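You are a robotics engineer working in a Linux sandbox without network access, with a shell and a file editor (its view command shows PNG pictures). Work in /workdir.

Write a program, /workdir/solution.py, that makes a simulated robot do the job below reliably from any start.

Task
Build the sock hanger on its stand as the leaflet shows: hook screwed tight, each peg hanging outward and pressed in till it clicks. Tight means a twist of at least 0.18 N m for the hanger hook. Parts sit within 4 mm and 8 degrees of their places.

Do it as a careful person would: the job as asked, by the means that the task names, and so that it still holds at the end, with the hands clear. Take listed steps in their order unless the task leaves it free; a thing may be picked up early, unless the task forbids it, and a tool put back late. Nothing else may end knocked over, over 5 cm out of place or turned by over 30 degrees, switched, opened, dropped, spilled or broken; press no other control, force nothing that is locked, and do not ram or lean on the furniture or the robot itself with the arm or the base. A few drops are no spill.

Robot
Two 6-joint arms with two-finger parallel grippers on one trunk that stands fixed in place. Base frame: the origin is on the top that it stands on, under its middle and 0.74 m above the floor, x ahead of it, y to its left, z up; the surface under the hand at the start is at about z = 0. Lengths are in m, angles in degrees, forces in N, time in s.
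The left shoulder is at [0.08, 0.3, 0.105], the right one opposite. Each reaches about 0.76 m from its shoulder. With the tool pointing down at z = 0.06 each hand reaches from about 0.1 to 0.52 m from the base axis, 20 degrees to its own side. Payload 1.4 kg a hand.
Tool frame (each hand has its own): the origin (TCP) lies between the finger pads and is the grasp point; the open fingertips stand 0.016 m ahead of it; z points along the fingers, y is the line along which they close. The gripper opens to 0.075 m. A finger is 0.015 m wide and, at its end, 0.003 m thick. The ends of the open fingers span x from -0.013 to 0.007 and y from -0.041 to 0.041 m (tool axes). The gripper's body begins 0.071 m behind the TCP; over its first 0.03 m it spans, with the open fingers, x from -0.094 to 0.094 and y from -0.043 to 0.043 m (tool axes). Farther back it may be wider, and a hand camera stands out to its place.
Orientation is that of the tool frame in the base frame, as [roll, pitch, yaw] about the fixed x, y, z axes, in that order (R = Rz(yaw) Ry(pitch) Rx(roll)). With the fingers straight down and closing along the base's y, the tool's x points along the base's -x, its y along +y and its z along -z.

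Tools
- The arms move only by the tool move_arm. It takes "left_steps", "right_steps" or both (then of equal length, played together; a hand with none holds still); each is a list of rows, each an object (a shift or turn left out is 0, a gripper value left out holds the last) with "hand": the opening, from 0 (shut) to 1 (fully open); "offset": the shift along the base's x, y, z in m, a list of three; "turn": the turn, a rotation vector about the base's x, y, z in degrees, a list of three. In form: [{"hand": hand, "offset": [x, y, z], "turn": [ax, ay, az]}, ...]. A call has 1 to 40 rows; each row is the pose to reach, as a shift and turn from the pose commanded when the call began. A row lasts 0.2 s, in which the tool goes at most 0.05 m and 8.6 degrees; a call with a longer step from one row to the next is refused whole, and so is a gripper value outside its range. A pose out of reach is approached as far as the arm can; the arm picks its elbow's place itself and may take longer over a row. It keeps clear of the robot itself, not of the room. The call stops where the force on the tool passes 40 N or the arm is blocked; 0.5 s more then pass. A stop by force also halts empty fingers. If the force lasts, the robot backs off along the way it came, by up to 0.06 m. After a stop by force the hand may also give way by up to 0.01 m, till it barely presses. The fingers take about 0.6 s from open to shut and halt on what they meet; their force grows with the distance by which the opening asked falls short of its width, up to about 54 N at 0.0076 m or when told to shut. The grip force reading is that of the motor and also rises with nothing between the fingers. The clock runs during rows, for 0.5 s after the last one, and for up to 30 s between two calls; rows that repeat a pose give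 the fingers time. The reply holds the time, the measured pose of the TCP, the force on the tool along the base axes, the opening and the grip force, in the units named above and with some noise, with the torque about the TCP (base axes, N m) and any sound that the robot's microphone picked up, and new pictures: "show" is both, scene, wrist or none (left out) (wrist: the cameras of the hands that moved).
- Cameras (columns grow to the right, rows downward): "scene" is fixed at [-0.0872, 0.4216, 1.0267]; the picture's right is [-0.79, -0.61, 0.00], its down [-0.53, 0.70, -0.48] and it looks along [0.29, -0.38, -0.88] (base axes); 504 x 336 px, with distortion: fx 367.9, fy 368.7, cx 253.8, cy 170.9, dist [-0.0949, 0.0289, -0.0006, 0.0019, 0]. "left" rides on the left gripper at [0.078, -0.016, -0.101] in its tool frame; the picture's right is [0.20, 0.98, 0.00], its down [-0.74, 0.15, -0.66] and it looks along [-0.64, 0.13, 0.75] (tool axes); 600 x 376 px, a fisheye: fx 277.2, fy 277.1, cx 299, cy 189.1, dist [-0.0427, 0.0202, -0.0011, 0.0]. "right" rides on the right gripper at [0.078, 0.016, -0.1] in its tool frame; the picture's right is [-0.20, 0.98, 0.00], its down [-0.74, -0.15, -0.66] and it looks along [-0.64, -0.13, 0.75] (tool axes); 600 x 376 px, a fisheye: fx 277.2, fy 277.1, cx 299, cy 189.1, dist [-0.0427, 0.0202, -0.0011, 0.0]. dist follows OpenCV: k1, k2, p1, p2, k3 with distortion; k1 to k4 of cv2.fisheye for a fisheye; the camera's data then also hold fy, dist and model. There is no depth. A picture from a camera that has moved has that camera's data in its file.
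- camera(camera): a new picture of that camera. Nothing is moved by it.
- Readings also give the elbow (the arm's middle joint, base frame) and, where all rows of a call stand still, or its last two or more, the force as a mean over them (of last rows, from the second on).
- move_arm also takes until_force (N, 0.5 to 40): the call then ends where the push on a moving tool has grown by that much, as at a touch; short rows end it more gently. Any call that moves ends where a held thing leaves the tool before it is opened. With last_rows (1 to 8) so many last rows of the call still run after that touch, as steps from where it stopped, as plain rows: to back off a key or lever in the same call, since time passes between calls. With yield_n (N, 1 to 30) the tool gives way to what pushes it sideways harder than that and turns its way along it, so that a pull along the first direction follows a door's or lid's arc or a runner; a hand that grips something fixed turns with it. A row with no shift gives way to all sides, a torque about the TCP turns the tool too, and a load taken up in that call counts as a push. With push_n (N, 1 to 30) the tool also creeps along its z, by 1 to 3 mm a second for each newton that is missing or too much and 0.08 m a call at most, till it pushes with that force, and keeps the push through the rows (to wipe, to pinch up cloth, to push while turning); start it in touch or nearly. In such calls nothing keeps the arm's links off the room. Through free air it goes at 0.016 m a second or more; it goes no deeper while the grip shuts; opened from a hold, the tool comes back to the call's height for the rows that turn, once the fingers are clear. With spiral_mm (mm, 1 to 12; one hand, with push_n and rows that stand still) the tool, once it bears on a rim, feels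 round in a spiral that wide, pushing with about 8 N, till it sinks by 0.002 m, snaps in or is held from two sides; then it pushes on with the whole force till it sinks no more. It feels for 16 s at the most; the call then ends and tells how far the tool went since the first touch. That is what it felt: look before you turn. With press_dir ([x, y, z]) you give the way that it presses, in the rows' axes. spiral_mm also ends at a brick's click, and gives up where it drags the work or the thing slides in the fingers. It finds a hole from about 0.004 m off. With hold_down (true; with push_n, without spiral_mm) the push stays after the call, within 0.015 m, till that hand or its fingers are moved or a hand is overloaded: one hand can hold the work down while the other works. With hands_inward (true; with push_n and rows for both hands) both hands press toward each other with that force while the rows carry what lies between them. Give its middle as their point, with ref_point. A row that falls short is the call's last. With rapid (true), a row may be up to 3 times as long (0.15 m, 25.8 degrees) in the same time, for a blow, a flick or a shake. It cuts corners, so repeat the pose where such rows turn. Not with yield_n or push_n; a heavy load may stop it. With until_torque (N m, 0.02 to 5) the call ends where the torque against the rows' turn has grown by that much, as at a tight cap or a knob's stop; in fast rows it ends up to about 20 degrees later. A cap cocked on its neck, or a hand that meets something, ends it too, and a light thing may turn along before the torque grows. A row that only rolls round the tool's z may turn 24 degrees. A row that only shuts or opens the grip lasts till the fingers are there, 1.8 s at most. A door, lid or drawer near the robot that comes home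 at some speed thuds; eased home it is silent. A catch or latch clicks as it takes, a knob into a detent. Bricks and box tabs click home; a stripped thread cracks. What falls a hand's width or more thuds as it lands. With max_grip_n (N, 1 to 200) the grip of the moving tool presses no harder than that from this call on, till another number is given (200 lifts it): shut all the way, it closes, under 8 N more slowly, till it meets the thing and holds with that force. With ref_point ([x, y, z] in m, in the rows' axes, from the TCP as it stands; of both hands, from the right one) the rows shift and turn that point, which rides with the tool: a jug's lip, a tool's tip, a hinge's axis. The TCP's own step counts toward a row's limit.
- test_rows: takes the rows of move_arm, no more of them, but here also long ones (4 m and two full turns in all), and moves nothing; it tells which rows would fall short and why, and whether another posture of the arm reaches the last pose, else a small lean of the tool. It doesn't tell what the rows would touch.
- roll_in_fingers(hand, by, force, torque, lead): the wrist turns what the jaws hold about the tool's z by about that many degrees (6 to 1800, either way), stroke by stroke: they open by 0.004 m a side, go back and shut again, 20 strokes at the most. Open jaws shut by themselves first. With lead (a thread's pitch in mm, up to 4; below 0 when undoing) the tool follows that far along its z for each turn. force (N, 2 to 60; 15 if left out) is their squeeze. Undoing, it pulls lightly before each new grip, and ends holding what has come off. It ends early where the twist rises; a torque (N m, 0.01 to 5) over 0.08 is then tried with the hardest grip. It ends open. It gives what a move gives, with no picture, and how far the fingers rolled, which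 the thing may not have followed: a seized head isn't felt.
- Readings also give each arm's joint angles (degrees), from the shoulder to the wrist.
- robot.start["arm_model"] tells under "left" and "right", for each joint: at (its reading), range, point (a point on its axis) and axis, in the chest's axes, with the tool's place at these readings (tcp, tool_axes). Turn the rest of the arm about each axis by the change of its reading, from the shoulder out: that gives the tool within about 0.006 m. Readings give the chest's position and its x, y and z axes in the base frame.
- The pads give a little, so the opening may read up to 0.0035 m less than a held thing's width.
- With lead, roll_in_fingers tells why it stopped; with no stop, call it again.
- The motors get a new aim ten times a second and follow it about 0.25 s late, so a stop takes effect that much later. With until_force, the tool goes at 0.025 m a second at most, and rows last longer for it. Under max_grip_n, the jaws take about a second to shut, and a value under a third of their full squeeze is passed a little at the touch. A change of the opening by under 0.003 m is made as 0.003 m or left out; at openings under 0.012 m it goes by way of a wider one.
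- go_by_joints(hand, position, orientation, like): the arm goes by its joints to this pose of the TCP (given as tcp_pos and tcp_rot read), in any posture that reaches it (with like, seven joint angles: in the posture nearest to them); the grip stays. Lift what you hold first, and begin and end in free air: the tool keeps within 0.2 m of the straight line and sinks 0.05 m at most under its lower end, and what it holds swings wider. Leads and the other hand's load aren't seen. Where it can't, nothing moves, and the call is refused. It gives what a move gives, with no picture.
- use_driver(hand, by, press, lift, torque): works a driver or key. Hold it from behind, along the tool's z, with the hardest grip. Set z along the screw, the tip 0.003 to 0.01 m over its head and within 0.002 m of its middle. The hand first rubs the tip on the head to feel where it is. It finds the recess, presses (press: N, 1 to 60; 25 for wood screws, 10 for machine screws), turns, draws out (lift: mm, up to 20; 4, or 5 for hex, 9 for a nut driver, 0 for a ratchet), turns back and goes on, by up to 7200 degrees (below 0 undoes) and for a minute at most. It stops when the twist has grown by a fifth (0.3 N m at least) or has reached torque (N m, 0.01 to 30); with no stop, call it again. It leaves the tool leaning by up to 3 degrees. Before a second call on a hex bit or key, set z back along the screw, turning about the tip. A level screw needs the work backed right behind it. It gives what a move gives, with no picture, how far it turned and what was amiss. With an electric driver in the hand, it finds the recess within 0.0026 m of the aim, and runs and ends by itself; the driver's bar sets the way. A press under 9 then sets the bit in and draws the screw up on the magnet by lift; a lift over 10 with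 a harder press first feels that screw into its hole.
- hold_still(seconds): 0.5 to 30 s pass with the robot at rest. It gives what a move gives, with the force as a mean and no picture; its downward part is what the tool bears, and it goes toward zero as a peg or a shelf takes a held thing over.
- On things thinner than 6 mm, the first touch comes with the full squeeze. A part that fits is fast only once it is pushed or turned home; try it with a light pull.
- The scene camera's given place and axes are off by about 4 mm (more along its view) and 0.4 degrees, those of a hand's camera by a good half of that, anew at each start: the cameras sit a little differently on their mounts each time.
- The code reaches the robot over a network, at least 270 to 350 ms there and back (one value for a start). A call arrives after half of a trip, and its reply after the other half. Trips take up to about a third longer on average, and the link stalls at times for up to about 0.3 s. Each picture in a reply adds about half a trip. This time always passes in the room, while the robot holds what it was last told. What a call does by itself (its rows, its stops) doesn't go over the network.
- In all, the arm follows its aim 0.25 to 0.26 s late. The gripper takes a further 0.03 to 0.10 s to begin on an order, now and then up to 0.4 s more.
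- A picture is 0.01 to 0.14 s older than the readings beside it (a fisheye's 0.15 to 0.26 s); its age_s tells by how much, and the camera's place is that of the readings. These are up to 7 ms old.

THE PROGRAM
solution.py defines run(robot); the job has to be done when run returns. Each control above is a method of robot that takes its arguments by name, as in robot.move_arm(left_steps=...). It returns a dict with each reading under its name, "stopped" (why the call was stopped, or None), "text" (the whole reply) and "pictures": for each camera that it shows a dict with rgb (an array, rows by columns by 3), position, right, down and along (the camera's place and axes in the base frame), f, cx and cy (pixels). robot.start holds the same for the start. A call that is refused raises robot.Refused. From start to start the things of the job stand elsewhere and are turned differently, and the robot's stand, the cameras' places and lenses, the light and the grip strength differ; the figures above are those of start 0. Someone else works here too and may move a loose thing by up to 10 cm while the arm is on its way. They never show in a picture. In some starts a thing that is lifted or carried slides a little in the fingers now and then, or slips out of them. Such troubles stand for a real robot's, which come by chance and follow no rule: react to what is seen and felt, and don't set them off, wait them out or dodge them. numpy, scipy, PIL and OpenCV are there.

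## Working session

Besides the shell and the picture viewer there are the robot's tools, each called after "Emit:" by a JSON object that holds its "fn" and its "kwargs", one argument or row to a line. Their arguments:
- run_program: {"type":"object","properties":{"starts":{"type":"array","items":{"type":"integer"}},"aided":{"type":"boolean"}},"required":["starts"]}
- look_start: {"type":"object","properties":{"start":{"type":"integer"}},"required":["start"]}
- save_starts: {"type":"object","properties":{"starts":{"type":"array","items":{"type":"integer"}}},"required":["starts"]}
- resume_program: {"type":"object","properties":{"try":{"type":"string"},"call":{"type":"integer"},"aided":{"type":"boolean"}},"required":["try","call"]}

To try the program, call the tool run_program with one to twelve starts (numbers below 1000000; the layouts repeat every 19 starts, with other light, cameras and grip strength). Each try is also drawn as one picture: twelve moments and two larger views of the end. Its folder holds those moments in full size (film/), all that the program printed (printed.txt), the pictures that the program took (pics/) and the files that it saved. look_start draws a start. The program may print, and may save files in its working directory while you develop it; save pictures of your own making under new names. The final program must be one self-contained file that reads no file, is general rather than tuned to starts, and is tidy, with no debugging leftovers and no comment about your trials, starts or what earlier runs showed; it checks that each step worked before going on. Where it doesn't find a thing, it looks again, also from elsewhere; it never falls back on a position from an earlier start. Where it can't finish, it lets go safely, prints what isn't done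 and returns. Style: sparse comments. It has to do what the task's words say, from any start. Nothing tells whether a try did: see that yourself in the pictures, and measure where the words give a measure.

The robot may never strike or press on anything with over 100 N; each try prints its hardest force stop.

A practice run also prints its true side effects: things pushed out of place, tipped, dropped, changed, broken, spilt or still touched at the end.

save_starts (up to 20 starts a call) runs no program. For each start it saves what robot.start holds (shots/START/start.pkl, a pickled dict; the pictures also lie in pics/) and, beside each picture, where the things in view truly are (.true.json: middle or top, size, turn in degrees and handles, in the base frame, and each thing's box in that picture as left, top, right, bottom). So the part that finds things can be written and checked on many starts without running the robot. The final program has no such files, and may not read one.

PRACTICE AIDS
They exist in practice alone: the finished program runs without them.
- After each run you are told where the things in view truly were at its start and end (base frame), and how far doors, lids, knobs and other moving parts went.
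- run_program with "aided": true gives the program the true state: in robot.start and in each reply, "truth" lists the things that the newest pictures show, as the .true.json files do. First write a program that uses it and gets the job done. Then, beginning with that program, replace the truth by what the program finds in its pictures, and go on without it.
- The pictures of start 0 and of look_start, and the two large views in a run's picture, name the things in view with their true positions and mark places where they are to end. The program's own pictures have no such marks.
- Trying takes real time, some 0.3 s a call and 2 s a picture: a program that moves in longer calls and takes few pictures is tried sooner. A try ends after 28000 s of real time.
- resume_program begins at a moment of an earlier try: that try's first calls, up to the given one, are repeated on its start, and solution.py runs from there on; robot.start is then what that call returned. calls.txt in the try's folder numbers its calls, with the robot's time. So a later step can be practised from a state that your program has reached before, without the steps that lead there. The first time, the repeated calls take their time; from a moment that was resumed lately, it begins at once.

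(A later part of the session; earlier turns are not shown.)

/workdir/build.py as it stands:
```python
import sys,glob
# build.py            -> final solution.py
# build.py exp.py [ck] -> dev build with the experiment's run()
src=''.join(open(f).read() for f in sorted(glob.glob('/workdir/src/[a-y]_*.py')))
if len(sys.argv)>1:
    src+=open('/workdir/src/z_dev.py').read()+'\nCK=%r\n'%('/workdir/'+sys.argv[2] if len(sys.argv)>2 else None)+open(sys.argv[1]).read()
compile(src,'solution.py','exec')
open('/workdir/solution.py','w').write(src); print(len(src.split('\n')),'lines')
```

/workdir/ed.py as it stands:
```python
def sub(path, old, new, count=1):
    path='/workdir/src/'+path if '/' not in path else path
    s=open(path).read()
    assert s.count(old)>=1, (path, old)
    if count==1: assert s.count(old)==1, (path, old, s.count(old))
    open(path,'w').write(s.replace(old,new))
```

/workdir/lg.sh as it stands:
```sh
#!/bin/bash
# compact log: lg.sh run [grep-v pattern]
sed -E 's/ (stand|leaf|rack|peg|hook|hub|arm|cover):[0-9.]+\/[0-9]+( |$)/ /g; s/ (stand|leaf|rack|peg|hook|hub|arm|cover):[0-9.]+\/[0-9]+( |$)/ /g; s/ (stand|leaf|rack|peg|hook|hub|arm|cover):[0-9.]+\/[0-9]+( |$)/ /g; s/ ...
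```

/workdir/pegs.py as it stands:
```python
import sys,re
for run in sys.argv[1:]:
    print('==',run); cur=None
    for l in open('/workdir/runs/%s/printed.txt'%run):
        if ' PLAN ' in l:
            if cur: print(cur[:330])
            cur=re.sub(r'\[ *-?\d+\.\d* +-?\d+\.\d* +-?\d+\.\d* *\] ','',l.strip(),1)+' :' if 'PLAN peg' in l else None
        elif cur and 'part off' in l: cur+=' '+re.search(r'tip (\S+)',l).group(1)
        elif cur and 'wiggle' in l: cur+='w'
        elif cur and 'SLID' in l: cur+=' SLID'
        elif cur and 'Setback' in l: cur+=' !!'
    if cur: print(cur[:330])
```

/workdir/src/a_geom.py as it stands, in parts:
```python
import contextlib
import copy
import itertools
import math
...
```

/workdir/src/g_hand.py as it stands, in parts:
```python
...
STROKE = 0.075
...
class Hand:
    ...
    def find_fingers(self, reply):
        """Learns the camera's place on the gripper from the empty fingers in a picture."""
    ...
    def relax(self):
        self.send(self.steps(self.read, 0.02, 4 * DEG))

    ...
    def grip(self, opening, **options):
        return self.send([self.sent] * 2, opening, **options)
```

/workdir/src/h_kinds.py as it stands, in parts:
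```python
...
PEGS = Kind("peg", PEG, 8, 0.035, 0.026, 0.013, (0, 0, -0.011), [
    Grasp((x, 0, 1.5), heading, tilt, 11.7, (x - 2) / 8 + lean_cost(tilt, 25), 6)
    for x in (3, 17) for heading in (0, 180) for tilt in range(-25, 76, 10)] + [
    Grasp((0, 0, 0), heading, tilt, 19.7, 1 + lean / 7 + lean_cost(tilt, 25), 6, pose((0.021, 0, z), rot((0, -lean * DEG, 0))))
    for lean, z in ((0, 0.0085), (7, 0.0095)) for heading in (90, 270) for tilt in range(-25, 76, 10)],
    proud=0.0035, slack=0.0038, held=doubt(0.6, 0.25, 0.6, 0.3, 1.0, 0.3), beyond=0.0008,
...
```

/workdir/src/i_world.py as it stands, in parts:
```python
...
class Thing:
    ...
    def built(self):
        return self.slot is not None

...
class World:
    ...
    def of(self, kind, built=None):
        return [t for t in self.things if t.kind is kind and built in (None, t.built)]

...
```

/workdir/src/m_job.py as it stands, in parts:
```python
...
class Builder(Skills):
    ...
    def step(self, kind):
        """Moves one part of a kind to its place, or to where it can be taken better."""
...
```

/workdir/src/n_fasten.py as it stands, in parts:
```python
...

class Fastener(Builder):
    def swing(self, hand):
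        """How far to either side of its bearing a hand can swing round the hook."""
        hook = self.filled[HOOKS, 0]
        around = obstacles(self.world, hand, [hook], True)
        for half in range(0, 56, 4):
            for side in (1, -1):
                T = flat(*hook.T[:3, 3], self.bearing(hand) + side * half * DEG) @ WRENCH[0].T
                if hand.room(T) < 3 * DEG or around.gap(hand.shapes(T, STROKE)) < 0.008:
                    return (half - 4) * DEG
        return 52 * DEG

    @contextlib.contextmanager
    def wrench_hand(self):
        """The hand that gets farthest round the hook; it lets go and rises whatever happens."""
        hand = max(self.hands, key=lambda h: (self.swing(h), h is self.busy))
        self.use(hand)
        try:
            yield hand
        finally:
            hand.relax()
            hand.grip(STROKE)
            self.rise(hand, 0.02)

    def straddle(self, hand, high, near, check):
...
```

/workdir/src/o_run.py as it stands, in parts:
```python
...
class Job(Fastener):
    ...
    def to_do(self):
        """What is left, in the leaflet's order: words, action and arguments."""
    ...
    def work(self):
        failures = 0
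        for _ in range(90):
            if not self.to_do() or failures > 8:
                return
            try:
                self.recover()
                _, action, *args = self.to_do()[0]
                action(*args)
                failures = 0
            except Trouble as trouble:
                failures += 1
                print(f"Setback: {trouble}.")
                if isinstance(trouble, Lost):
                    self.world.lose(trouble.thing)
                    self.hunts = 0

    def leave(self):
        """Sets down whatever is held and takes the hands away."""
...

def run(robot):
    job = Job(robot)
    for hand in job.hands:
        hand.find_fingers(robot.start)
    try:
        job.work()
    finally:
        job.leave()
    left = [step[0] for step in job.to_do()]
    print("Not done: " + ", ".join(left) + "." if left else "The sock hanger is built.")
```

```bash
cd /workdir && cat > _e.py <<'EOF'
from ed import sub
sub('a_geom.py', '''import contextlib
import copy
''', '''"""Builds the sock hanger on its stand: hub, arms, cover, hook, pegs.

Edge models of the parts are fitted to the pictures. The same fits teach each hand where it truly is.
"""
import contextlib
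import copy
''')
sub('n_fasten.py', '''        hand.relax()
        hand.grip(STROKE)
        return firm == 2
''', '''        self.tightness = hand.torque[2]
        hand.relax()
        hand.grip(STROKE)
        return firm == 2
''')
sub('n_fasten.py', '''class Fastener(Builder):
''', '''class Fastener(Builder):
    def __init__(self, robot):
        super().__init__(robot)
        self.tightness = 0.0

''')
sub('o_run.py', '''            except Trouble as trouble:
                failures += 1''', '''            except (Trouble, ArithmeticError, ValueError) as trouble:
                failures += 1''')
sub('o_run.py', '''

def run(robot):
    job = Job(robot)
    for hand in job.hands:
        hand.find_fingers(robot.start)
    try:
        job.work()
    finally:
        job.leave()
    left = [step[0] for step in job.to_do()]
    print("Not done: " + ", ".join(left) + "." if left else "The sock hanger is built.")
''', '''
    def report(self):
        if self.to_do():
            return "Not done: " + ", ".join(step[0] for step in self.to_do()) + "."
        clicked = sum(not peg.borne for peg in self.world.of(PEGS))
        return f"The sock hanger is built: the hook took {self.tightness:.2f} N m, and {clicked} pegs were heard to click."


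def run(robot):
    job = Job(robot)
    for hand in job.hands:
        hand.find_fingers(robot.start)
    for stage in (job.work, job.leave):
        try:
            stage()
        except Exception as error:
            print(f"Broke off: {error!r}")
    print(job.report())
''')
EOF
python3 _e.py; sed -n '/def press(/,/def press_pegs/p' src/n_fasten.py; cat src/o_run.py | sed -n '/def work/,$p'; (timeout 500 python3 mock.py 6 2>&1 | grep -E "RESULT|Setback|Error|Traceback|PRESS " | head -20) & (timeout 500 python3 mock.py 10 2>&1 | grep -E "RESULT|Setback|Error|Traceback|PRESS " | head -20); wait
```

```text
    def press(self, hand, slot, grasp):
        """Pushes on a peg's block with the shut fingers till it snaps in, or has twice borne far more than that takes."""
        peg = self.filled[PEGS, slot]

        def tool():
            place = self.place(PEGS, slot)
            return flat(*place[:2, 3], max(peg.T[2, 3], place[2, 3] + 0.002), yaw_of(place)) @ grasp.T

        peg.tried.append((hand, grasp))
        self.locate(hand, peg, self.travel(hand, self.above(hand, tool(), 0.018), 0.0, picture=True), SEATED)
        if not self.is_home(peg, slot):
            raise Lost(peg, "does not sit right")
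        hand.go(raised(tool(), 0.005))
        hand.settle(raised(tool(), 0.004), (1, 1, 3), apply(inv(grasp.T), (0, 0, 0.0072)), 2)
        snaps = hand.snaps
        try:
            borne = hand.bear(tool(), 32.0) and hand.force[2] > 26.0
        finally:
            peg.fast = hand.snaps > snaps
            hand.relax()
            reply = self.rise(hand, 0.02, 0.01, True)
        peg.fast, peg.borne = peg.fast or (borne and peg.borne), borne
        self.look(hand, reply)

    def press_pegs(self):
    def work(self):
        failures = 0
        for _ in range(90):
            if not self.to_do() or failures > 8:
                return
            try:
                self.recover()
                _, action, *args = self.to_do()[0]
                action(*args)
                failures = 0
            except (Trouble, ArithmeticError, ValueError) as trouble:
                failures += 1
                print(f"Setback: {trouble}.")
                if isinstance(trouble, Lost):
                    self.world.lose(trouble.thing)
                    self.hunts = 0

    def leave(self):
        """Sets down whatever is held and takes the hands away."""
        for hand in sorted(self.hands, key=lambda h: h is not self.busy):
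            for _ in range(3):
                with contextlib.suppress(Trouble):
                    if hand.thing:
                        self.put_aside(hand)
                    self.park(hand)
                    break
            if hand.thing:
                with contextlib.suppress(Trouble):
                    hand.go(raised(hand.T, -lowest([(hand.thing.shape, hand.T @ hand.thing.T)])), 0.005, True, until_force=6)
                hand.grip(STROKE)
                with contextlib.suppress(Trouble):
                    self.rise(hand, 0.06)

    def report(self):
        if self.to_do():
            return "Not done: " + ", ".join(step[0] for step in self.to_do()) + "."
        clicked = sum(not peg.borne for peg in self.world.of(PEGS))
        return f"The sock hanger is built: the hook took {self.tightness:.2f} N m, and {clicked} pegs were heard to click."


def run(robot):
    job = Job(robot)
    for hand in job.hands:
        hand.find_fingers(robot.start)
    for stage in (job.work, job.leave):
        try:
            stage()
        except Exception as error:
            print(f"Broke off: {error!r}")
    print(job.report())
[319] PRESS left {1: '[0, 0, 0]/300/20', 2: '[0, 0, 0]/240/10', 3: '[0, 0, 0]/180/10', 4: '[0, 0, 0]/120/30'} hold [ 10.2 -38.6 119.6] 105 60
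[367] PRESS right {0: '[0, 0, 0]/60/40', 5: '[0, 0, 0]/90/10', 6: '[0, 0, 0]/120/10', 7: '[0, 0, 0]/90/20'} hold [-19.9  34.6 119.6] -60 60
RESULT 10 [] 426 calls 777.4000000000001 s 52
[332] PRESS left {0: '[0, 0, 0]/240/10', 1: '[0, 0, 0]/180/10', 2: '[0, 0, 0]/120/30', 7: '[0, 0, 0]/300/20'} hold [ 10.  -38.7 119.6] 104 60
[380] PRESS right {3: '[0, 0, 0]/210/20', 4: '[0, 0, 0]/120/20', 5: '[0, 0, 0]/120/30'} hold [  0.3  38.2 121.1] -91 50
[419] PRESS left {6: '[0, 0, 0]/300/30'} hold [-33.3 -18.8 121.1] 29 50
RESULT 6 [] 448 calls 834.8000000000001 s 60
```

```bash
cd /workdir && python3 build.py exp/e6.py && python3 undef.py; cp -r src old/src12
```

```text
2652 lines
undefined set()
unknown attrs set()
unused {'state', 'CK', 'truth'}
```

Emit:
{"fn": "run_program", "kwargs": {
  "starts": [4756,8940]
}}

```text
start 4756: the program ran to its end; ended at 1761 s after 671 calls; force stops 0; side effects: none; picture: runs/032_start4756/film.png
truly, at the start (base frame, m): hanger hub middle [0.207, -0.42, 0.031], turned -51.0 degrees; hub cover middle [0.335, -0.427, 0.009], turned -101.0 degrees; hanger arm middle [0.199, 0.26, 0.008], turned -122.0 degrees; hanger arm middle [0.304, 0.242, 0.008], turned -90.0 degrees; hanger arm middle [0.392, 0.269, 0.008], turned -87.0 degrees; hanger arm middle [0.471, 0.263, 0.008], turned -80.0 degrees; hanger arm middle [0.205, 0.405, 0.008], turned -103.0 degrees; hanger arm middle [0.27, 0.405, 0.008], turned -87.0 degrees; hanger arm middle [0.368, 0.443, 0.008], turned -118.0 degrees; hanger arm middle [0.49, 0.45, 0.008], turned -112.0 degrees; hanger hook middle [0.514, -0.283, 0.054], turned -92.0 degrees; sock peg middle [0.286, -0.229, 0.042], turned -92.0 degrees; sock peg middle [0.336, -0.231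, 0.042], turned -92.0 degrees; sock peg middle [0.386, -0.233, 0.042], turned -92.0 degrees; sock peg middle [0.436, -0.234, 0.042], turned -92.0 degrees; sock peg middle [0.283, -0.301, 0.042], turned -92.0 degrees
truly, at the end (base frame, m): hanger hub middle [0.38, 0.07, 0.101], turned 89.0 degrees; hub cover middle [0.38, 0.071, 0.111], turned -16.0 degrees; hanger arm middle [0.434, 0.123, 0.097], turned 46.0 degrees; hanger arm middle [0.433, 0.017, 0.097], turned -45.0 degrees; hanger arm middle [0.38, -0.005, 0.097], turned -90.0 degrees; hanger arm middle [0.455, 0.071, 0.097], turned 2.0 degrees; hanger arm middle [0.305, 0.07, 0.097], turned -179.0 degrees; hanger arm middle [0.38, 0.146, 0.097], turned 91.0 degrees; hanger arm middle [0.327, 0.017, 0.097], turned -134.0 degrees; hanger arm middle [0.327, 0.124, 0.097], turned 136.0 degrees; hanger hook middle [0.38, 0.07, 0.166], turned -95.0 degrees; sock peg middle [0.287, 0.163, 0.087], turned 135.0 degrees; sock peg middle [0.287, -0.022, 0.087], turned -140.0 degrees; sock peg middle [0.512, 0.072, 0.087], turned 1.0 degrees; sock peg middle [0.38, 0.202, 0.087], turned 91.0 degrees; sock peg middle [0.249, 0.07, 0.087], turned -180.0 degrees
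6.   2.5 -8.9] rot [ 1.9  3.4 -1.3] F [-1.5 -0.3 23.5]
[659] look left eye [-0.3  0.2 -0.3 -0.   0.1  0.1] stand:0.81/142 leaf:0.72/101 rack:0.46/469 hook:0.78/100 peg:0.74/318 peg:0.71/297 peg:0.88/42 peg:0.66/205 arm:0.85/154 arm:0.72/146 arm:0.79/154 hub:0.76/9 cover:0.83/72 0.3s
[659] PRESSED 5 True
[662] CHECKPOINT straightening the hanger real 3621s sim 1733.7
[662] SKEW 1.08 Mz 0.02
[663] look right eye [ 0.1 -0.1 -0.1 -0.1 -0.  -0. ] stand:0.87/147 leaf:0.72/127 peg:0.69/295 peg:0.66/313 peg:0.60/205 peg:0.94/40 peg:0.71/7 peg:0.62/243 arm:0.70/150 arm:0.95/38 arm:0.82/156 arm:0.88/150 cover:0.81/108 arm:0.73/137 hook:0.80/157 0.5s
[665] STROKE [-8, 0, 68]/180/50 z 1.4
[666] look right eye [ 0.  0. -0.  0.  0.  0.] stand:0.87/153 leaf:0.73/128 hook:0.78/125 peg:0.69/296 peg:0.66/313 peg:0.58/203 peg:0.92/45 peg:0.72/8 peg:0.60/252 arm:0.70/150 arm:0.94/38 arm:0.83/156 arm:0.90/149 cover:0.81/108 arm:0.77/136 0.3s
[666] SKEW 1.40 Mz 0.0
[666] SKEW 1.40 Mz 0.0
[667] look right eye [-0.  0. -0. -0.  0.  0.] stand:0.87/150 leaf:0.76/124 hook:0.81/125 peg:0.71/294 peg:0.68/313 peg:0.59/204 peg:0.94/46 peg:0.75/8 peg:0.60/254 arm:0.73/149 arm:0.92/38 arm:0.84/156 arm:0.87/149 cover:0.80/109 arm:0.73/135 0.3s
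[667] SKEW 0.28 Mz 0.06
[667] SKEW 0.28 Mz 0.06
[667] SKEW 0.28 Mz 0.06
[671] CHECKPOINT end real 3660s sim 1760.6
[671] stand [386.   77.3   0. ] yaw 0.3 tilt 0.0
[671]    hook 0 [386.   75.9 121.4] yaw -95.4 tilt 0.4
[671]    peg 0 [300.2 161.1 106. ] yaw 135.2 tilt 0.1
[671]    peg 2 [301.4  -8.1 106.1] yaw -139.7 tilt 0.3
[671]    peg 5 [506.3  79.6 105.8] yaw 2.4 tilt 0.7
[671]    peg 7 [384.9 197.4 106.3] yaw 91.3 tilt 0.1
[671]    peg 1 [266.3  75.7 106.1] yaw -179.3 tilt 0.3
[671]    peg 4 [471.9  -7.5 105.9] yaw -50.5 tilt 0.3
[671]    peg 6 [471.2 163.4 105.8] yaw 46.6 tilt 0.5
[671]    peg 3 [386.4 -42.9 105.6] yaw -93.8 tilt 0.5
[671]    arm 6 [407.7  97.5  90.2] yaw 46.1 tilt 1.6
[671]    arm 4 [406.7  56.2  90.1] yaw -44.3 tilt 1.0
[671]    arm 3 [385.6  48.   90.2] yaw -89.3 tilt 1.5
[671]    arm 5 [415.6  76.8  90. ] yaw 1.9 tilt 1.4
[671]    arm 0 [365.8  98.9  90.2] yaw 136.1 tilt 1.3
[671]    hub 0 [386.   77.1  69.9] yaw 134.1 tilt 0.3
[671]    cover 0 [386.2  77.7 102.3] yaw 73.5 tilt 0.2
[671]    arm 1 [357.1  78.   90.2] yaw -179.0 tilt 0.0
[671]    arm 7 [387.2 106.9  90.3] yaw 91.3 tilt 1.6
[671]    arm 2 [365.4  56.8  90.3] yaw -133.9 tilt 1.6
The sock hanger is built: the hook took 0.60 N m, and 8 pegs were heard to click.

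start 8940: the program ran to its end; ended at 1550 s after 611 calls; force stops 0; side effects: none; picture: runs/032_start8940/film.png
truly, at the start (base frame, m): hanger hub middle [0.217, -0.464, 0.031], turned -88.0 degrees; hub cover middle [0.41, -0.484, 0.009], turned -87.0 degrees; hanger arm middle [0.235, 0.137, 0.008], turned -67.0 degrees; hanger arm middle [0.33, 0.2, 0.008], turned -97.0 degrees; hanger arm middle [0.382, 0.194, 0.008], turned -83.0 degrees; hanger arm middle [0.511, 0.214, 0.008], turned -79.0 degrees; hanger arm middle [0.207, 0.363, 0.008], turned -111.0 degrees; hanger arm middle [0.317, 0.391, 0.008], turned -115.0 degrees; hanger arm middle [0.397, 0.363, 0.008], turned -86.0 degrees; hanger arm middle [0.483, 0.373, 0.008], turned -62.0 degrees; hanger hook middle [0.431, -0.226, 0.054], turned -61.0 degrees; sock peg middle [0.207, -0.297, 0.042], turned -61.0 degrees; sock peg middle [0.251, -0.273, 0.042], turned -61.0 degrees; sock peg middle [0.295, -0.249, 0.042], turned -61.0 degrees; sock peg middle [0.339, -0.225, 0.042], turned -61.0 degrees; sock peg middle [0.241, -0.36, 0.042], turned -61.0 degrees
truly, at the end (base frame, m): hanger hub middle [0.38, 0.02, 0.101], turned 0.0 degrees; hub cover middle [0.379, 0.019, 0.111], turned -34.0 degrees; hanger arm middle [0.432, -0.034, 0.097], turned -45.0 degrees; hanger arm middle [0.433, 0.072, 0.097], turned 45.0 degrees; hanger arm middle [0.379, -0.056, 0.097], turned -90.0 degrees; hanger arm middle [0.326, -0.033, 0.097], turned -135.0 degrees; hanger arm middle [0.304, 0.019, 0.097], turned -179.0 degrees; hanger arm middle [0.379, 0.095, 0.097], turned 91.0 degrees; hanger arm middle [0.455, 0.021, 0.097], turned 3.0 degrees; hanger arm middle [0.326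, 0.073, 0.097], turned 135.0 degrees; hanger hook middle [0.38, 0.019, 0.166], turned -60.0 degrees; sock peg middle [0.286, -0.073, 0.087], turned -135.0 degrees; sock peg middle [0.248, 0.019, 0.087], turned -180.0 degrees; sock peg middle [0.473, 0.112, 0.087], turned 45.0 degrees; sock peg middle [0.377, 0.152, 0.087], turned 93.0 degrees; sock peg middle [0.287, 0.113, 0.087], turned 134.0 degrees
]/0/50 z 1.1
[605]     move_arm stopped: None ['stops so far: 1']
[605] look left eye [ 0.2 -0.3  0.   0.   0.  -0.1] stand:0.74/139 leaf:0.71/169 rack:0.71/482 hook:0.80/118 peg:0.82/211 peg:0.78/275 peg:0.69/261 peg:0.73/192 cover:0.78/96 arm:0.80/153 arm:0.68/103 arm:0.80/82 arm:0.81/149 arm:0.83/147 peg:0.67/291 0.4s
[605] SKEW 1.85 Mz -0.01
[605] SKEW 1.85 Mz -0.01
[606]     move_arm stopped: None ['stops so far: 1']
[606] look left eye [-0.  -0.1  0.1  0.1 -0.  -0. ] stand:0.71/137 leaf:0.72/169 rack:0.71/490 hook:0.79/118 peg:0.79/211 peg:0.78/269 peg:0.70/261 peg:0.59/192 cover:0.80/95 arm:0.80/153 arm:0.62/101 arm:0.87/82 arm:0.79/148 arm:0.83/147 peg:0.64/290 0.3s
[606] SKEW 0.70 Mz 0.04
[606] SKEW 0.70 Mz 0.04
[607]     move_arm stopped: None ['stops so far: 1']
[607] look left eye [ 0.  -0.   0.1  0.  -0.   0. ] stand:0.76/135 leaf:0.75/171 rack:0.72/501 hook:0.82/118 peg:0.79/211 peg:0.77/269 peg:0.69/261 peg:0.68/192 cover:0.83/95 arm:0.78/153 arm:0.68/101 arm:0.88/82 arm:0.78/148 arm:0.83/147 peg:0.65/288 0.3s
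[607] SKEW 0.03 Mz 0.05
[607] SKEW 0.03 Mz 0.05
[608]     move_arm stopped: None ['stops so far: 1']
[609]     move_arm stopped: None ['stops so far: 1']
[610]     move_arm stopped: None ['stops so far: 1']
[611]     move_arm stopped: None ['stops so far: 1']
[611] CHECKPOINT end real 3105s sim 1550.0
[611] stand [384.3  23.6   0. ] yaw -0.0 tilt 0.0
[611]    hook 0 [383.6  23.8 121.4] yaw -60.4 tilt 1.4
[611]    peg 3 [298.9 -60.7 106.1] yaw -135.3 tilt 0.1
[611]    peg 2 [263.8  22.3 106.5] yaw -179.6 tilt 0.2
[611]    peg 7 [469.6 107.7 105.3] yaw 45.3 tilt 0.7
[611]    peg 0 [382.7 144.2 105.9] yaw 93.0 tilt 0.2
[611]    peg 1 [298.8 108.7 105.9] yaw 133.7 tilt 0.3
[611]    peg 4 [382.4 -96.  106.3] yaw -89.0 tilt 0.1
[611]    peg 5 [467.8 -61.5 105.9] yaw -45.5 tilt 0.4
[611]    cover 0 [383.3  22.7 102.4] yaw 58.5 tilt 0.0
[611]    arm 0 [384.   53.7  90.3] yaw 90.6 tilt 1.0
[611]    arm 6 [412.7  22.8  90.2] yaw 2.5 tilt 0.6
[611]    arm 2 [354.7  24.   90.3] yaw -179.4 tilt 0.0
[611]    arm 5 [405.1   3.6  89.8] yaw -46.1 tilt 1.0
[611]    arm 1 [362.4  44.4  90.4] yaw 134.5 tilt 0.8
[611]    arm 3 [363.6   2.8  90.3] yaw -135.4 tilt 1.9
[611]    hub 0 [383.5  23.5  70. ] yaw 90.3 tilt 0.3
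[611]    arm 7 [405.   43.2  90.3] yaw 44.7 tilt 2.0
[611]    arm 4 [383.4  -5.5  90.1] yaw -90.4 tilt 1.1
[611]    peg 6 [503.2  27.3 106.1] yaw -0.0 tilt 0.4
The sock hanger is built: the hook took 0.44 N m, and 8 pegs were heard to click.
```

```bash
cd /workdir && ls runs | tail -8 && for r in runs/032_*; do echo "== $r"; ./lg.sh $(basename $r) | grep -E "Setback|ROOM|CHECKPOINT|TIGHTEN|SET DOWN|LOSE|SLID|stopped in|snap|built|Not done" | cut -c1-180; done
```

```text
028_start5927
029_start5726
029_start7621
030_start7621
031_start6330
031_start7613
032_start4756
032_start8940
== runs/032_start4756
[0] CHECKPOINT finding the parts real 0s sim 0.0
[16] ROOM before [554.8 121.9 0. ] yaw -4.7 tilt 0.0
[16] ROOM after [554.8 121.9 0. ] yaw -4.7 tilt 0.0
[16] CHECKPOINT placing hub(s) real 80s sim 62.0
[41] CHECKPOINT placing arm(s) real 186s sim 124.5
Setback: the arm is not where it was.
[106] LOSE arm [393.4 493.4 0.1] yaw -117.8 tilt 0.1
[170] CHECKPOINT placing cover(s) real 730s sim 448.2
[186] CHECKPOINT placing hook(s) real 794s sim 491.3
[202] CHECKPOINT tightening the hook real 854s sim 527.0
[267] move_arm stopped: stopped in row 10 (right hand): the torque grew by the amount asked; the commanded pose is now the measured one ['stopped in row 10 (right hand): 
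[273] TIGHTEN False
[277] move_arm stopped: stopped in row 3 (right hand): the torque grew by the amount asked; the commanded pose is now the measured one ['stopped in row 3 (right hand): th
[281] TIGHTEN True
[285] CHECKPOINT placing peg(s) real 1319s sim 767.5
Setback: the peg does not sit right.
[549] CHECKPOINT pressing peg(s) in real 2774s sim 1478.6
[562] move_arm stopped: None ['heard: snap']
[572] move_arm stopped: None ['heard: snap']
[582] move_arm stopped: None ['heard: snap']
[593] move_arm stopped: None ['heard: snap']
[613] move_arm stopped: None ['heard: snap']
[623] move_arm stopped: None ['heard: snap']
[636] move_arm stopped: None ['heard: snap']
[657] move_arm stopped: None ['heard: snap']
[662] CHECKPOINT straightening the hanger real 3621s sim 1733.7
[671] CHECKPOINT end real 3660s sim 1760.6
The sock hanger is built: the hook took 0.60 N m, and 8 pegs were heard to click.
== runs/032_start8940
[0] CHECKPOINT finding the parts real 0s sim 0.0
[19] ROOM before [512.5 -85.7 -0. ] yaw 2.1 tilt 0.0
[28] ROOM after [523.9 -83.4 0.2] yaw 2.5 tilt 0.1
[28] CHECKPOINT placing hub(s) real 123s sim 91.5
[44] CHECKPOINT placing arm(s) real 180s sim 127.9
Setback: the arm is not where it was.
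[46] LOSE arm [381.2 244.3 -0.2] yaw -83.3 tilt 0.1
Setback: the arm lies otherwise than it seemed.
[172] CHECKPOINT placing cover(s) real 701s sim 442.5
[192] CHECKPOINT placing hook(s) real 773s sim 487.6
[208] CHECKPOINT tightening the hook real 832s sim 521.4
[269] move_arm stopped: stopped in row 7 (right hand): the torque grew by the amount asked; the commanded pose is now the measured one ['stopped in row 7 (right hand): th
[274] TIGHTEN True
[278] CHECKPOINT placing peg(s) real 1235s sim 731.0
Setback: the peg was missed by the fingers.
[345] LOSE peg [ 283.6 -323.5 60.5] yaw -76.7 tilt 0.1
[498] CHECKPOINT pressing peg(s) in real 2320s sim 1322.7
[513] move_arm stopped: None ['heard: snap']
[524] move_arm stopped: None ['heard: snap']
[534] move_arm stopped: None ['heard: snap']
[544] move_arm stopped: None ['heard: snap']
[563] move_arm stopped: None ['heard: snap']
[574] move_arm stopped: None ['heard: snap']
[586] move_arm stopped: None ['heard: snap']
[596] move_arm stopped: stopped in row 11 (right hand): the arm was blocked (hand on something outside); the commanded pose is now the measured one ['heard: snap', 'stops
Setback: the right arm was stopped: stopped in row 11 (right hand): the arm was blocked (hand on something outside); the commanded pose is now the measured one.
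[600] CHECKPOINT straightening the hanger real 3058s sim 1521.1
[611] CHECKPOINT end real 3105s sim 1550.0
The sock hanger is built: the hook took 0.44 N m, and 8 pegs were heard to click.
```

View /workdir/runs/032_start4756/film.png

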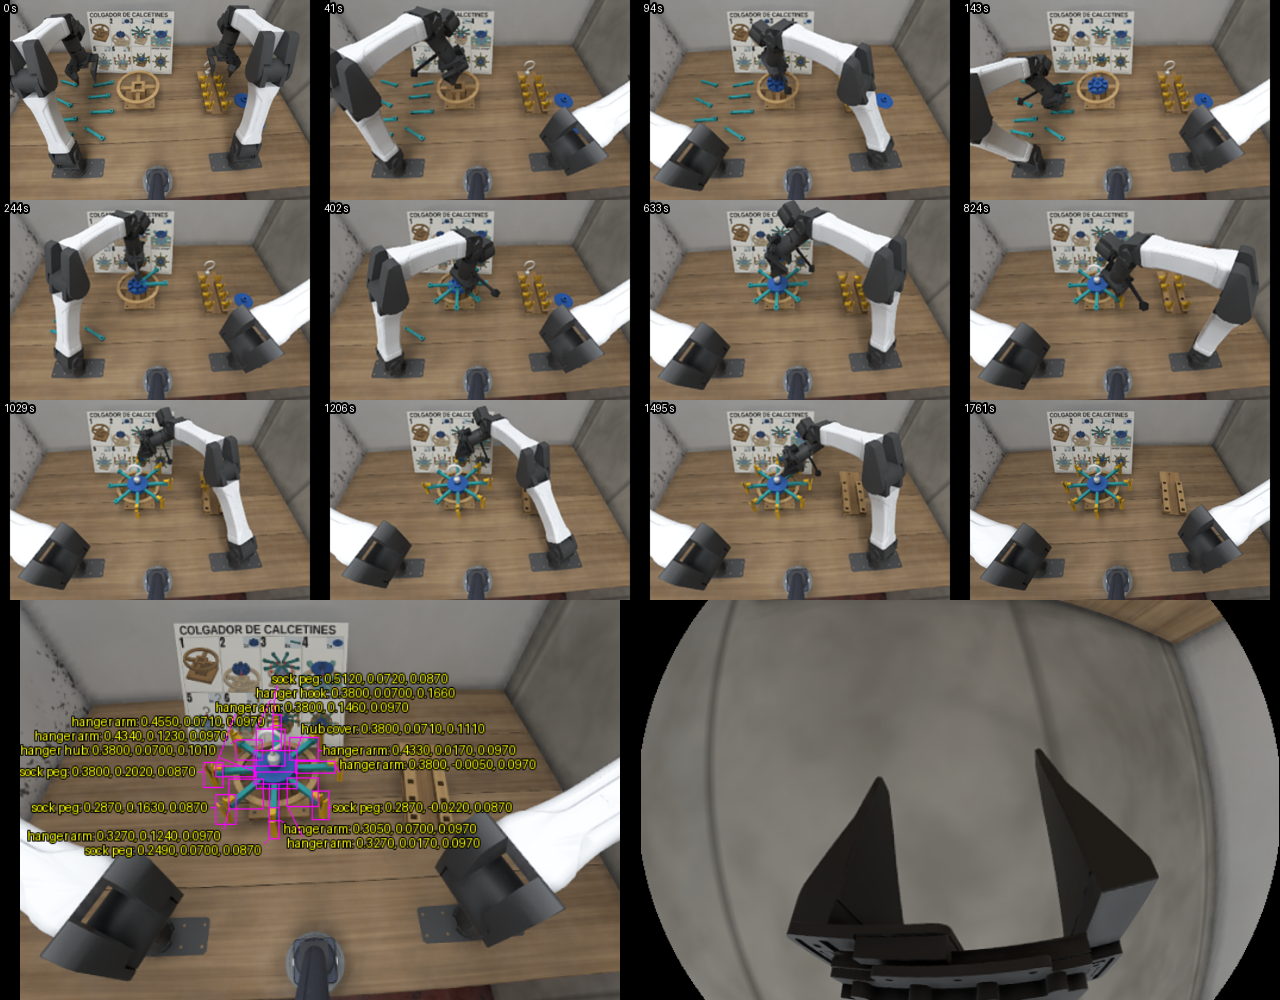

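View /workdir/runs/032_start8940/film.png

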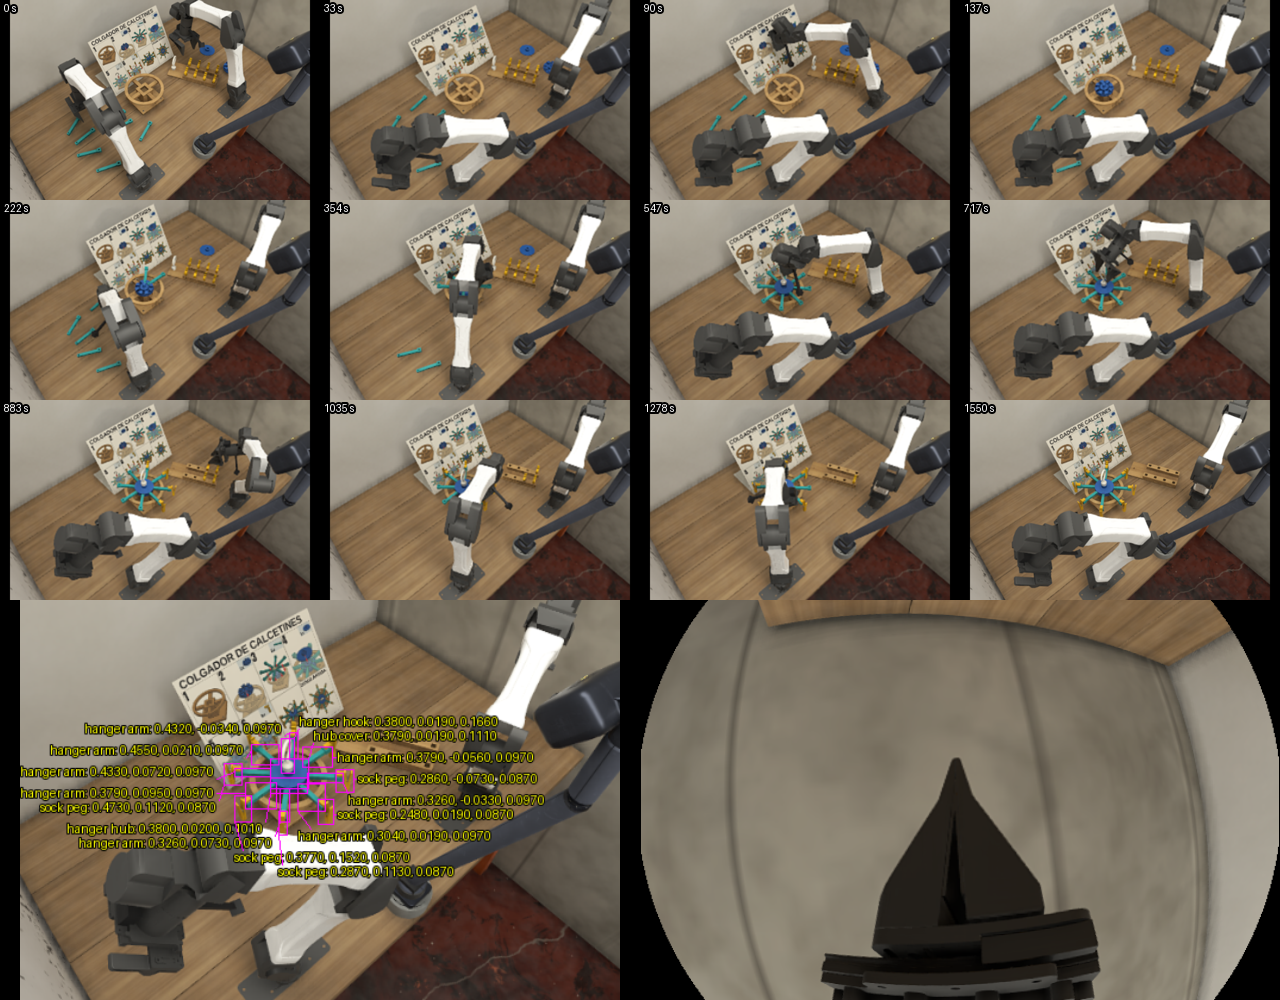

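```bash
cd /workdir && ./lg.sh 032_start4756 | grep -n -B12 -A25 "the peg does not sit right" | cut -c1-220; python3 pegs.py 032_start4756 2>&1 | tail -30
```

```text
439-[402] part off [ 2.9 -5.8 12.4 0.3 -0.6 -0.4] tip 12.4 F [3.3 0.7 1.7] M [-0.05 0.1 -0.01] lag [-4.2 -1.6 -1. ]
440-[402] wiggle
441-[403] look right eye [0.2 0.1 0.2 0. 0. 0. ] arm:0.95/108 *peg:0.49/280[-0.1 0.5 0.7 -0.6 -1.4 0.8] 0.4s
442-[403] part off [ 0.8 -4.4 12.5 0.3 -0.6 0.2] tip 12.5 F [9.2 3.9 4. ] M [-0.05 0.11 -0.03] lag [-4.6 -1.5 -2.2]
443-[403] wiggle
444-[404] look right eye [-0. -0.1 -0. -0.1 0. -0. ] arm:0.88/71 *peg:0.44/278[-0.1 0.6 0.6 -0.6 -1.4 0.8] 0.4s
445-[404] part off [-0.5 -6.2 6.1 -0.4 -0.1 -0.2] tip 6.0 F [-3.1 -0.7 -0.7] M [ 0.04 -0.03 0.02] lag [1.5 0. 0.5]
446-[405] look right eye [-0. 0.1 -0.2 -0. 0. 0. ] arm:0.88/69 *peg:0.46/276[-0.1 0.7 0.6 -0.6 -1.3 0.8] 0.4s
447-[405] part off [-0.7 -6.6 3.5 -0.4 -0.1 -0.5] tip 3.5 F [ 1. -0.4 0.3] M [0. 0.01 0.01] lag [-1.4 0.1 -0.9]
448-[408] look right eye [-0.4 0.4 0.3 0. 0. -0.1] hub:0.45/38 peg:0.65/277[-0.1 0.3 0. 1.2 0.3 0. ] 0.4s
449-[408] released peg [506.4 77.8 107.5] yaw 1.7 tilt 0.7
450-[408] HOME? peg 5 [-0.6 -4.5 3.3 0.7 0.3 -1. ] False
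451:Setback: the peg does not sit right.
452-[408] HOME? peg 5 [-0.6 -4.5 3.3 0.7 0.3 -1. ] False
453-[408] PLAN peg [518.2 78.4 89.2] left [0, 0, 0]/270/55 slot 7 
454-[410] look left eye [-1.2 0.5 -0.3 0.1 0.3 -0.1] arm:0.30/19 peg:0.67/310[-0.3 1.5 0.4 1.6 0.4 -1.1] 0.7s
455-[412] look left eye [ 0.9 0.1 0.5 -0.2 -0.2 -0. ] arm:0.72/139 peg:0.62/312[-0.1 0.8 -0.4 -0.5 -0.2 -1.1] 0.4s
456-[414] took peg [ 0.2 0. 0.6 -0. 0. 0. ] open 18.2
457-[416] look left eye [ 0.9 0.1 -0.8 -0.1 -0.2 -0.1] cover:0.89/153 *peg:0.49/285[ 0.1 -0.3 0.1 0.6 -0.1 -0.6] 0.4s
458-[416] part off [-1. -1.7 23. 0.2 0.7 -1.2] tip 23.0 F [ 1.8 -0.8 1.4] M [ 0. 0.02 -0.01] lag [ 0.2 -0.8 0.4]
459-[417] look left eye [-0.2 -0.2 -0.3 -0.1 0. -0.1] cover:0.89/149 *peg:0.48/288[ 0. -0.3 0.2 0.5 0. -0.5] 0.4s
460-[417] part off [ 0.1 1. 18.6 0. -0.2 0. ] tip 18.4 F [ 3. -1.2 2.6] M [0.05 0.06 0.02] lag [-0.2 0.2 0.1]
461-[418] look left eye [ 0.3 -0.3 0.2 -0. 0. 0. ] cover:0.89/161 *peg:0.51/280[ 0. -0.4 0.1 0.6 -0.1 -0.6] 0.4s
462-[418] part off [-0.2 1.4 8.4 -0.3 0. -0. ] tip 8.3 F [ 0.6 -0.8 0.2] M [ 0.02 0.04 -0.01] lag [-0.8 0.3 -1. ]
463-[419] look left eye [ 0.1 0. 0.1 -0. 0. 0. ] cover:0.92/178 *peg:0.48/270[-0. -0.4 0.1 0.6 0.1 -0.6] 0.4s
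464-[419] part off [-0.6 1.1 3. -0.1 0. 0. ] tip 2.8 F [-0.7 -0.5 1.1] M [ 0.04 0.06 -0.02] lag [-1. -0.5 -1.1]
465-[422] look left eye [ 0. -0. -0.1 -0.1 0. 0. ] cover:0.87/159 peg:0.65/317[ 0.2 -0. -0.2 -0.9 -0.4 -0.1] 0.4s
466-[422] released peg [381.1 197.7 107. ] yaw 95.8 tilt 1.0
467-[422] HOME? peg 7 [-0.2 0.7 2.7 -0.8 -0.6 3.2] True
468-[422] PLAN peg [ 392.9 -226.3 42. ] right [0, 0, 0]/90/65 slot 5 
469-[424] look right eye [-0.5 0.4 0.6 0.1 0.1 -0. ] peg:0.56/256 0.3s
470-[426] look right eye [ 0.1 0.4 -0.1 -0.1 0.1 -0.1] peg:0.51/250[-0.5 -0.8 -0. -0. -0. -0.3] 0.3s
471-[428] took peg [-0.6 0. 0.4 -0. 0.3 -0. ] open 18.5
472-[430] look right eye [-0.1 0.2 0.8 0. -0.1 0. ] arm:0.70/124 *peg:0.56/282[-0.1 -0.2 -0.5 0.2 0.9 -0.2] 0.4s
473-[430] part off [ 0.1 -0.5 27.5 -0.4 -0.2 0.5] tip 27.5 F [-0.4 0.3 0.1] M [-0.06 0.01 -0.01] lag [-1.7 1. -1.3]
474-[431] look right eye [ 0.1 0.1 0.3 -0. 0. 0. ] arm:0.10/3 *peg:0.56/282[-0.1 -0.2 -0.5 0.3 1. -0.2] 0.4s
475-[431] part off [-1. -0.6 13.6 -0.3 0.6 -0.3] tip 13.6 F [-0.6 0.1 -1.5] M [-0.02 -0.03 -0.03] lag [3.8 1. 1.9]
476-[435] look right eye [-0.4 -0.4 -0.3 0.1 0. 0. ] arm:0.00/1 *peg:0.53/282[-0. -0.2 -0.5 0.2 0.8 -0.2] 0.4s
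/workdir/pegs.py:7: DeprecationWarning: 'count' is passed as positional argument
  cur=re.sub(r'\[ *-?\d+\.\d* +-?\d+\.\d* +-?\d+\.\d* *\] ','',l.strip(),1)+' :' if 'PLAN peg' in l else None
== 032_start4756
[285] PLAN peg right [0, 0, 0]/90/25 slot 4 : 27.2 15.2 4.3
[299] PLAN peg right [3, 0, 2]/180/25 slot 2 : 23.3 19.1 8.0 3.4
[313] PLAN peg right [0, 0, 0]/90/25 slot 3 : 26.4 19.1 8.5 2.3
[331] PLAN peg right [3, 0, 2]/180/25 slot 1 : 26.8 19.6 8.0 2.9
[349] PLAN peg right [0, 0, 0]/90/65 slot 5 : 27.6 12.5 12.1w 12.2w 12.3 12.3 20.8 12.2w 12.1w 12.2 12.2 18.3 12.3w 12.1w 12.3 12.3 18.5 12.3w 12.3w 12.3 12.3 18.1 12.5w 12.3w 12.2 12.2 14.8 12.4w 12.5w 6.0 3.5 !!
[408] PLAN peg left [0, 0, 0]/270/55 slot 7 : 23.0 18.4 8.3 2.8
[422] PLAN peg right [0, 0, 0]/90/65 slot 5 : 27.5 13.6 12.2w 12.2w 12.5 12.5 17.6 12.5w 12.5w 12.5 12.5 16.5 12.5w 12.5w 12.5 12.5 18.0 12.5w 8.2 2.8
[463] PLAN peg left [3, 0, 2]/180/25 slot 0 : 23.8 17.8 7.7 2.5
[478] PLAN peg right [3, 0, 2]/180/25 slot 1 : 26.1 18.9 7.2 2.5
[493] PLAN peg left [0, 0, 0]/270/25 slot 6 : 25.6 19.3 12.3w 12.3w 12.3 12.3 17.6 6.2 2.5
[518] PLAN peg left [3, 0, 2]/180/25 slot 7 : 27.6 17.2 8.1 3.0
[531] PLAN peg right [3, 0, 2]/180/25 slot 1 : 26.3 15.3 7.1 4.0
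```

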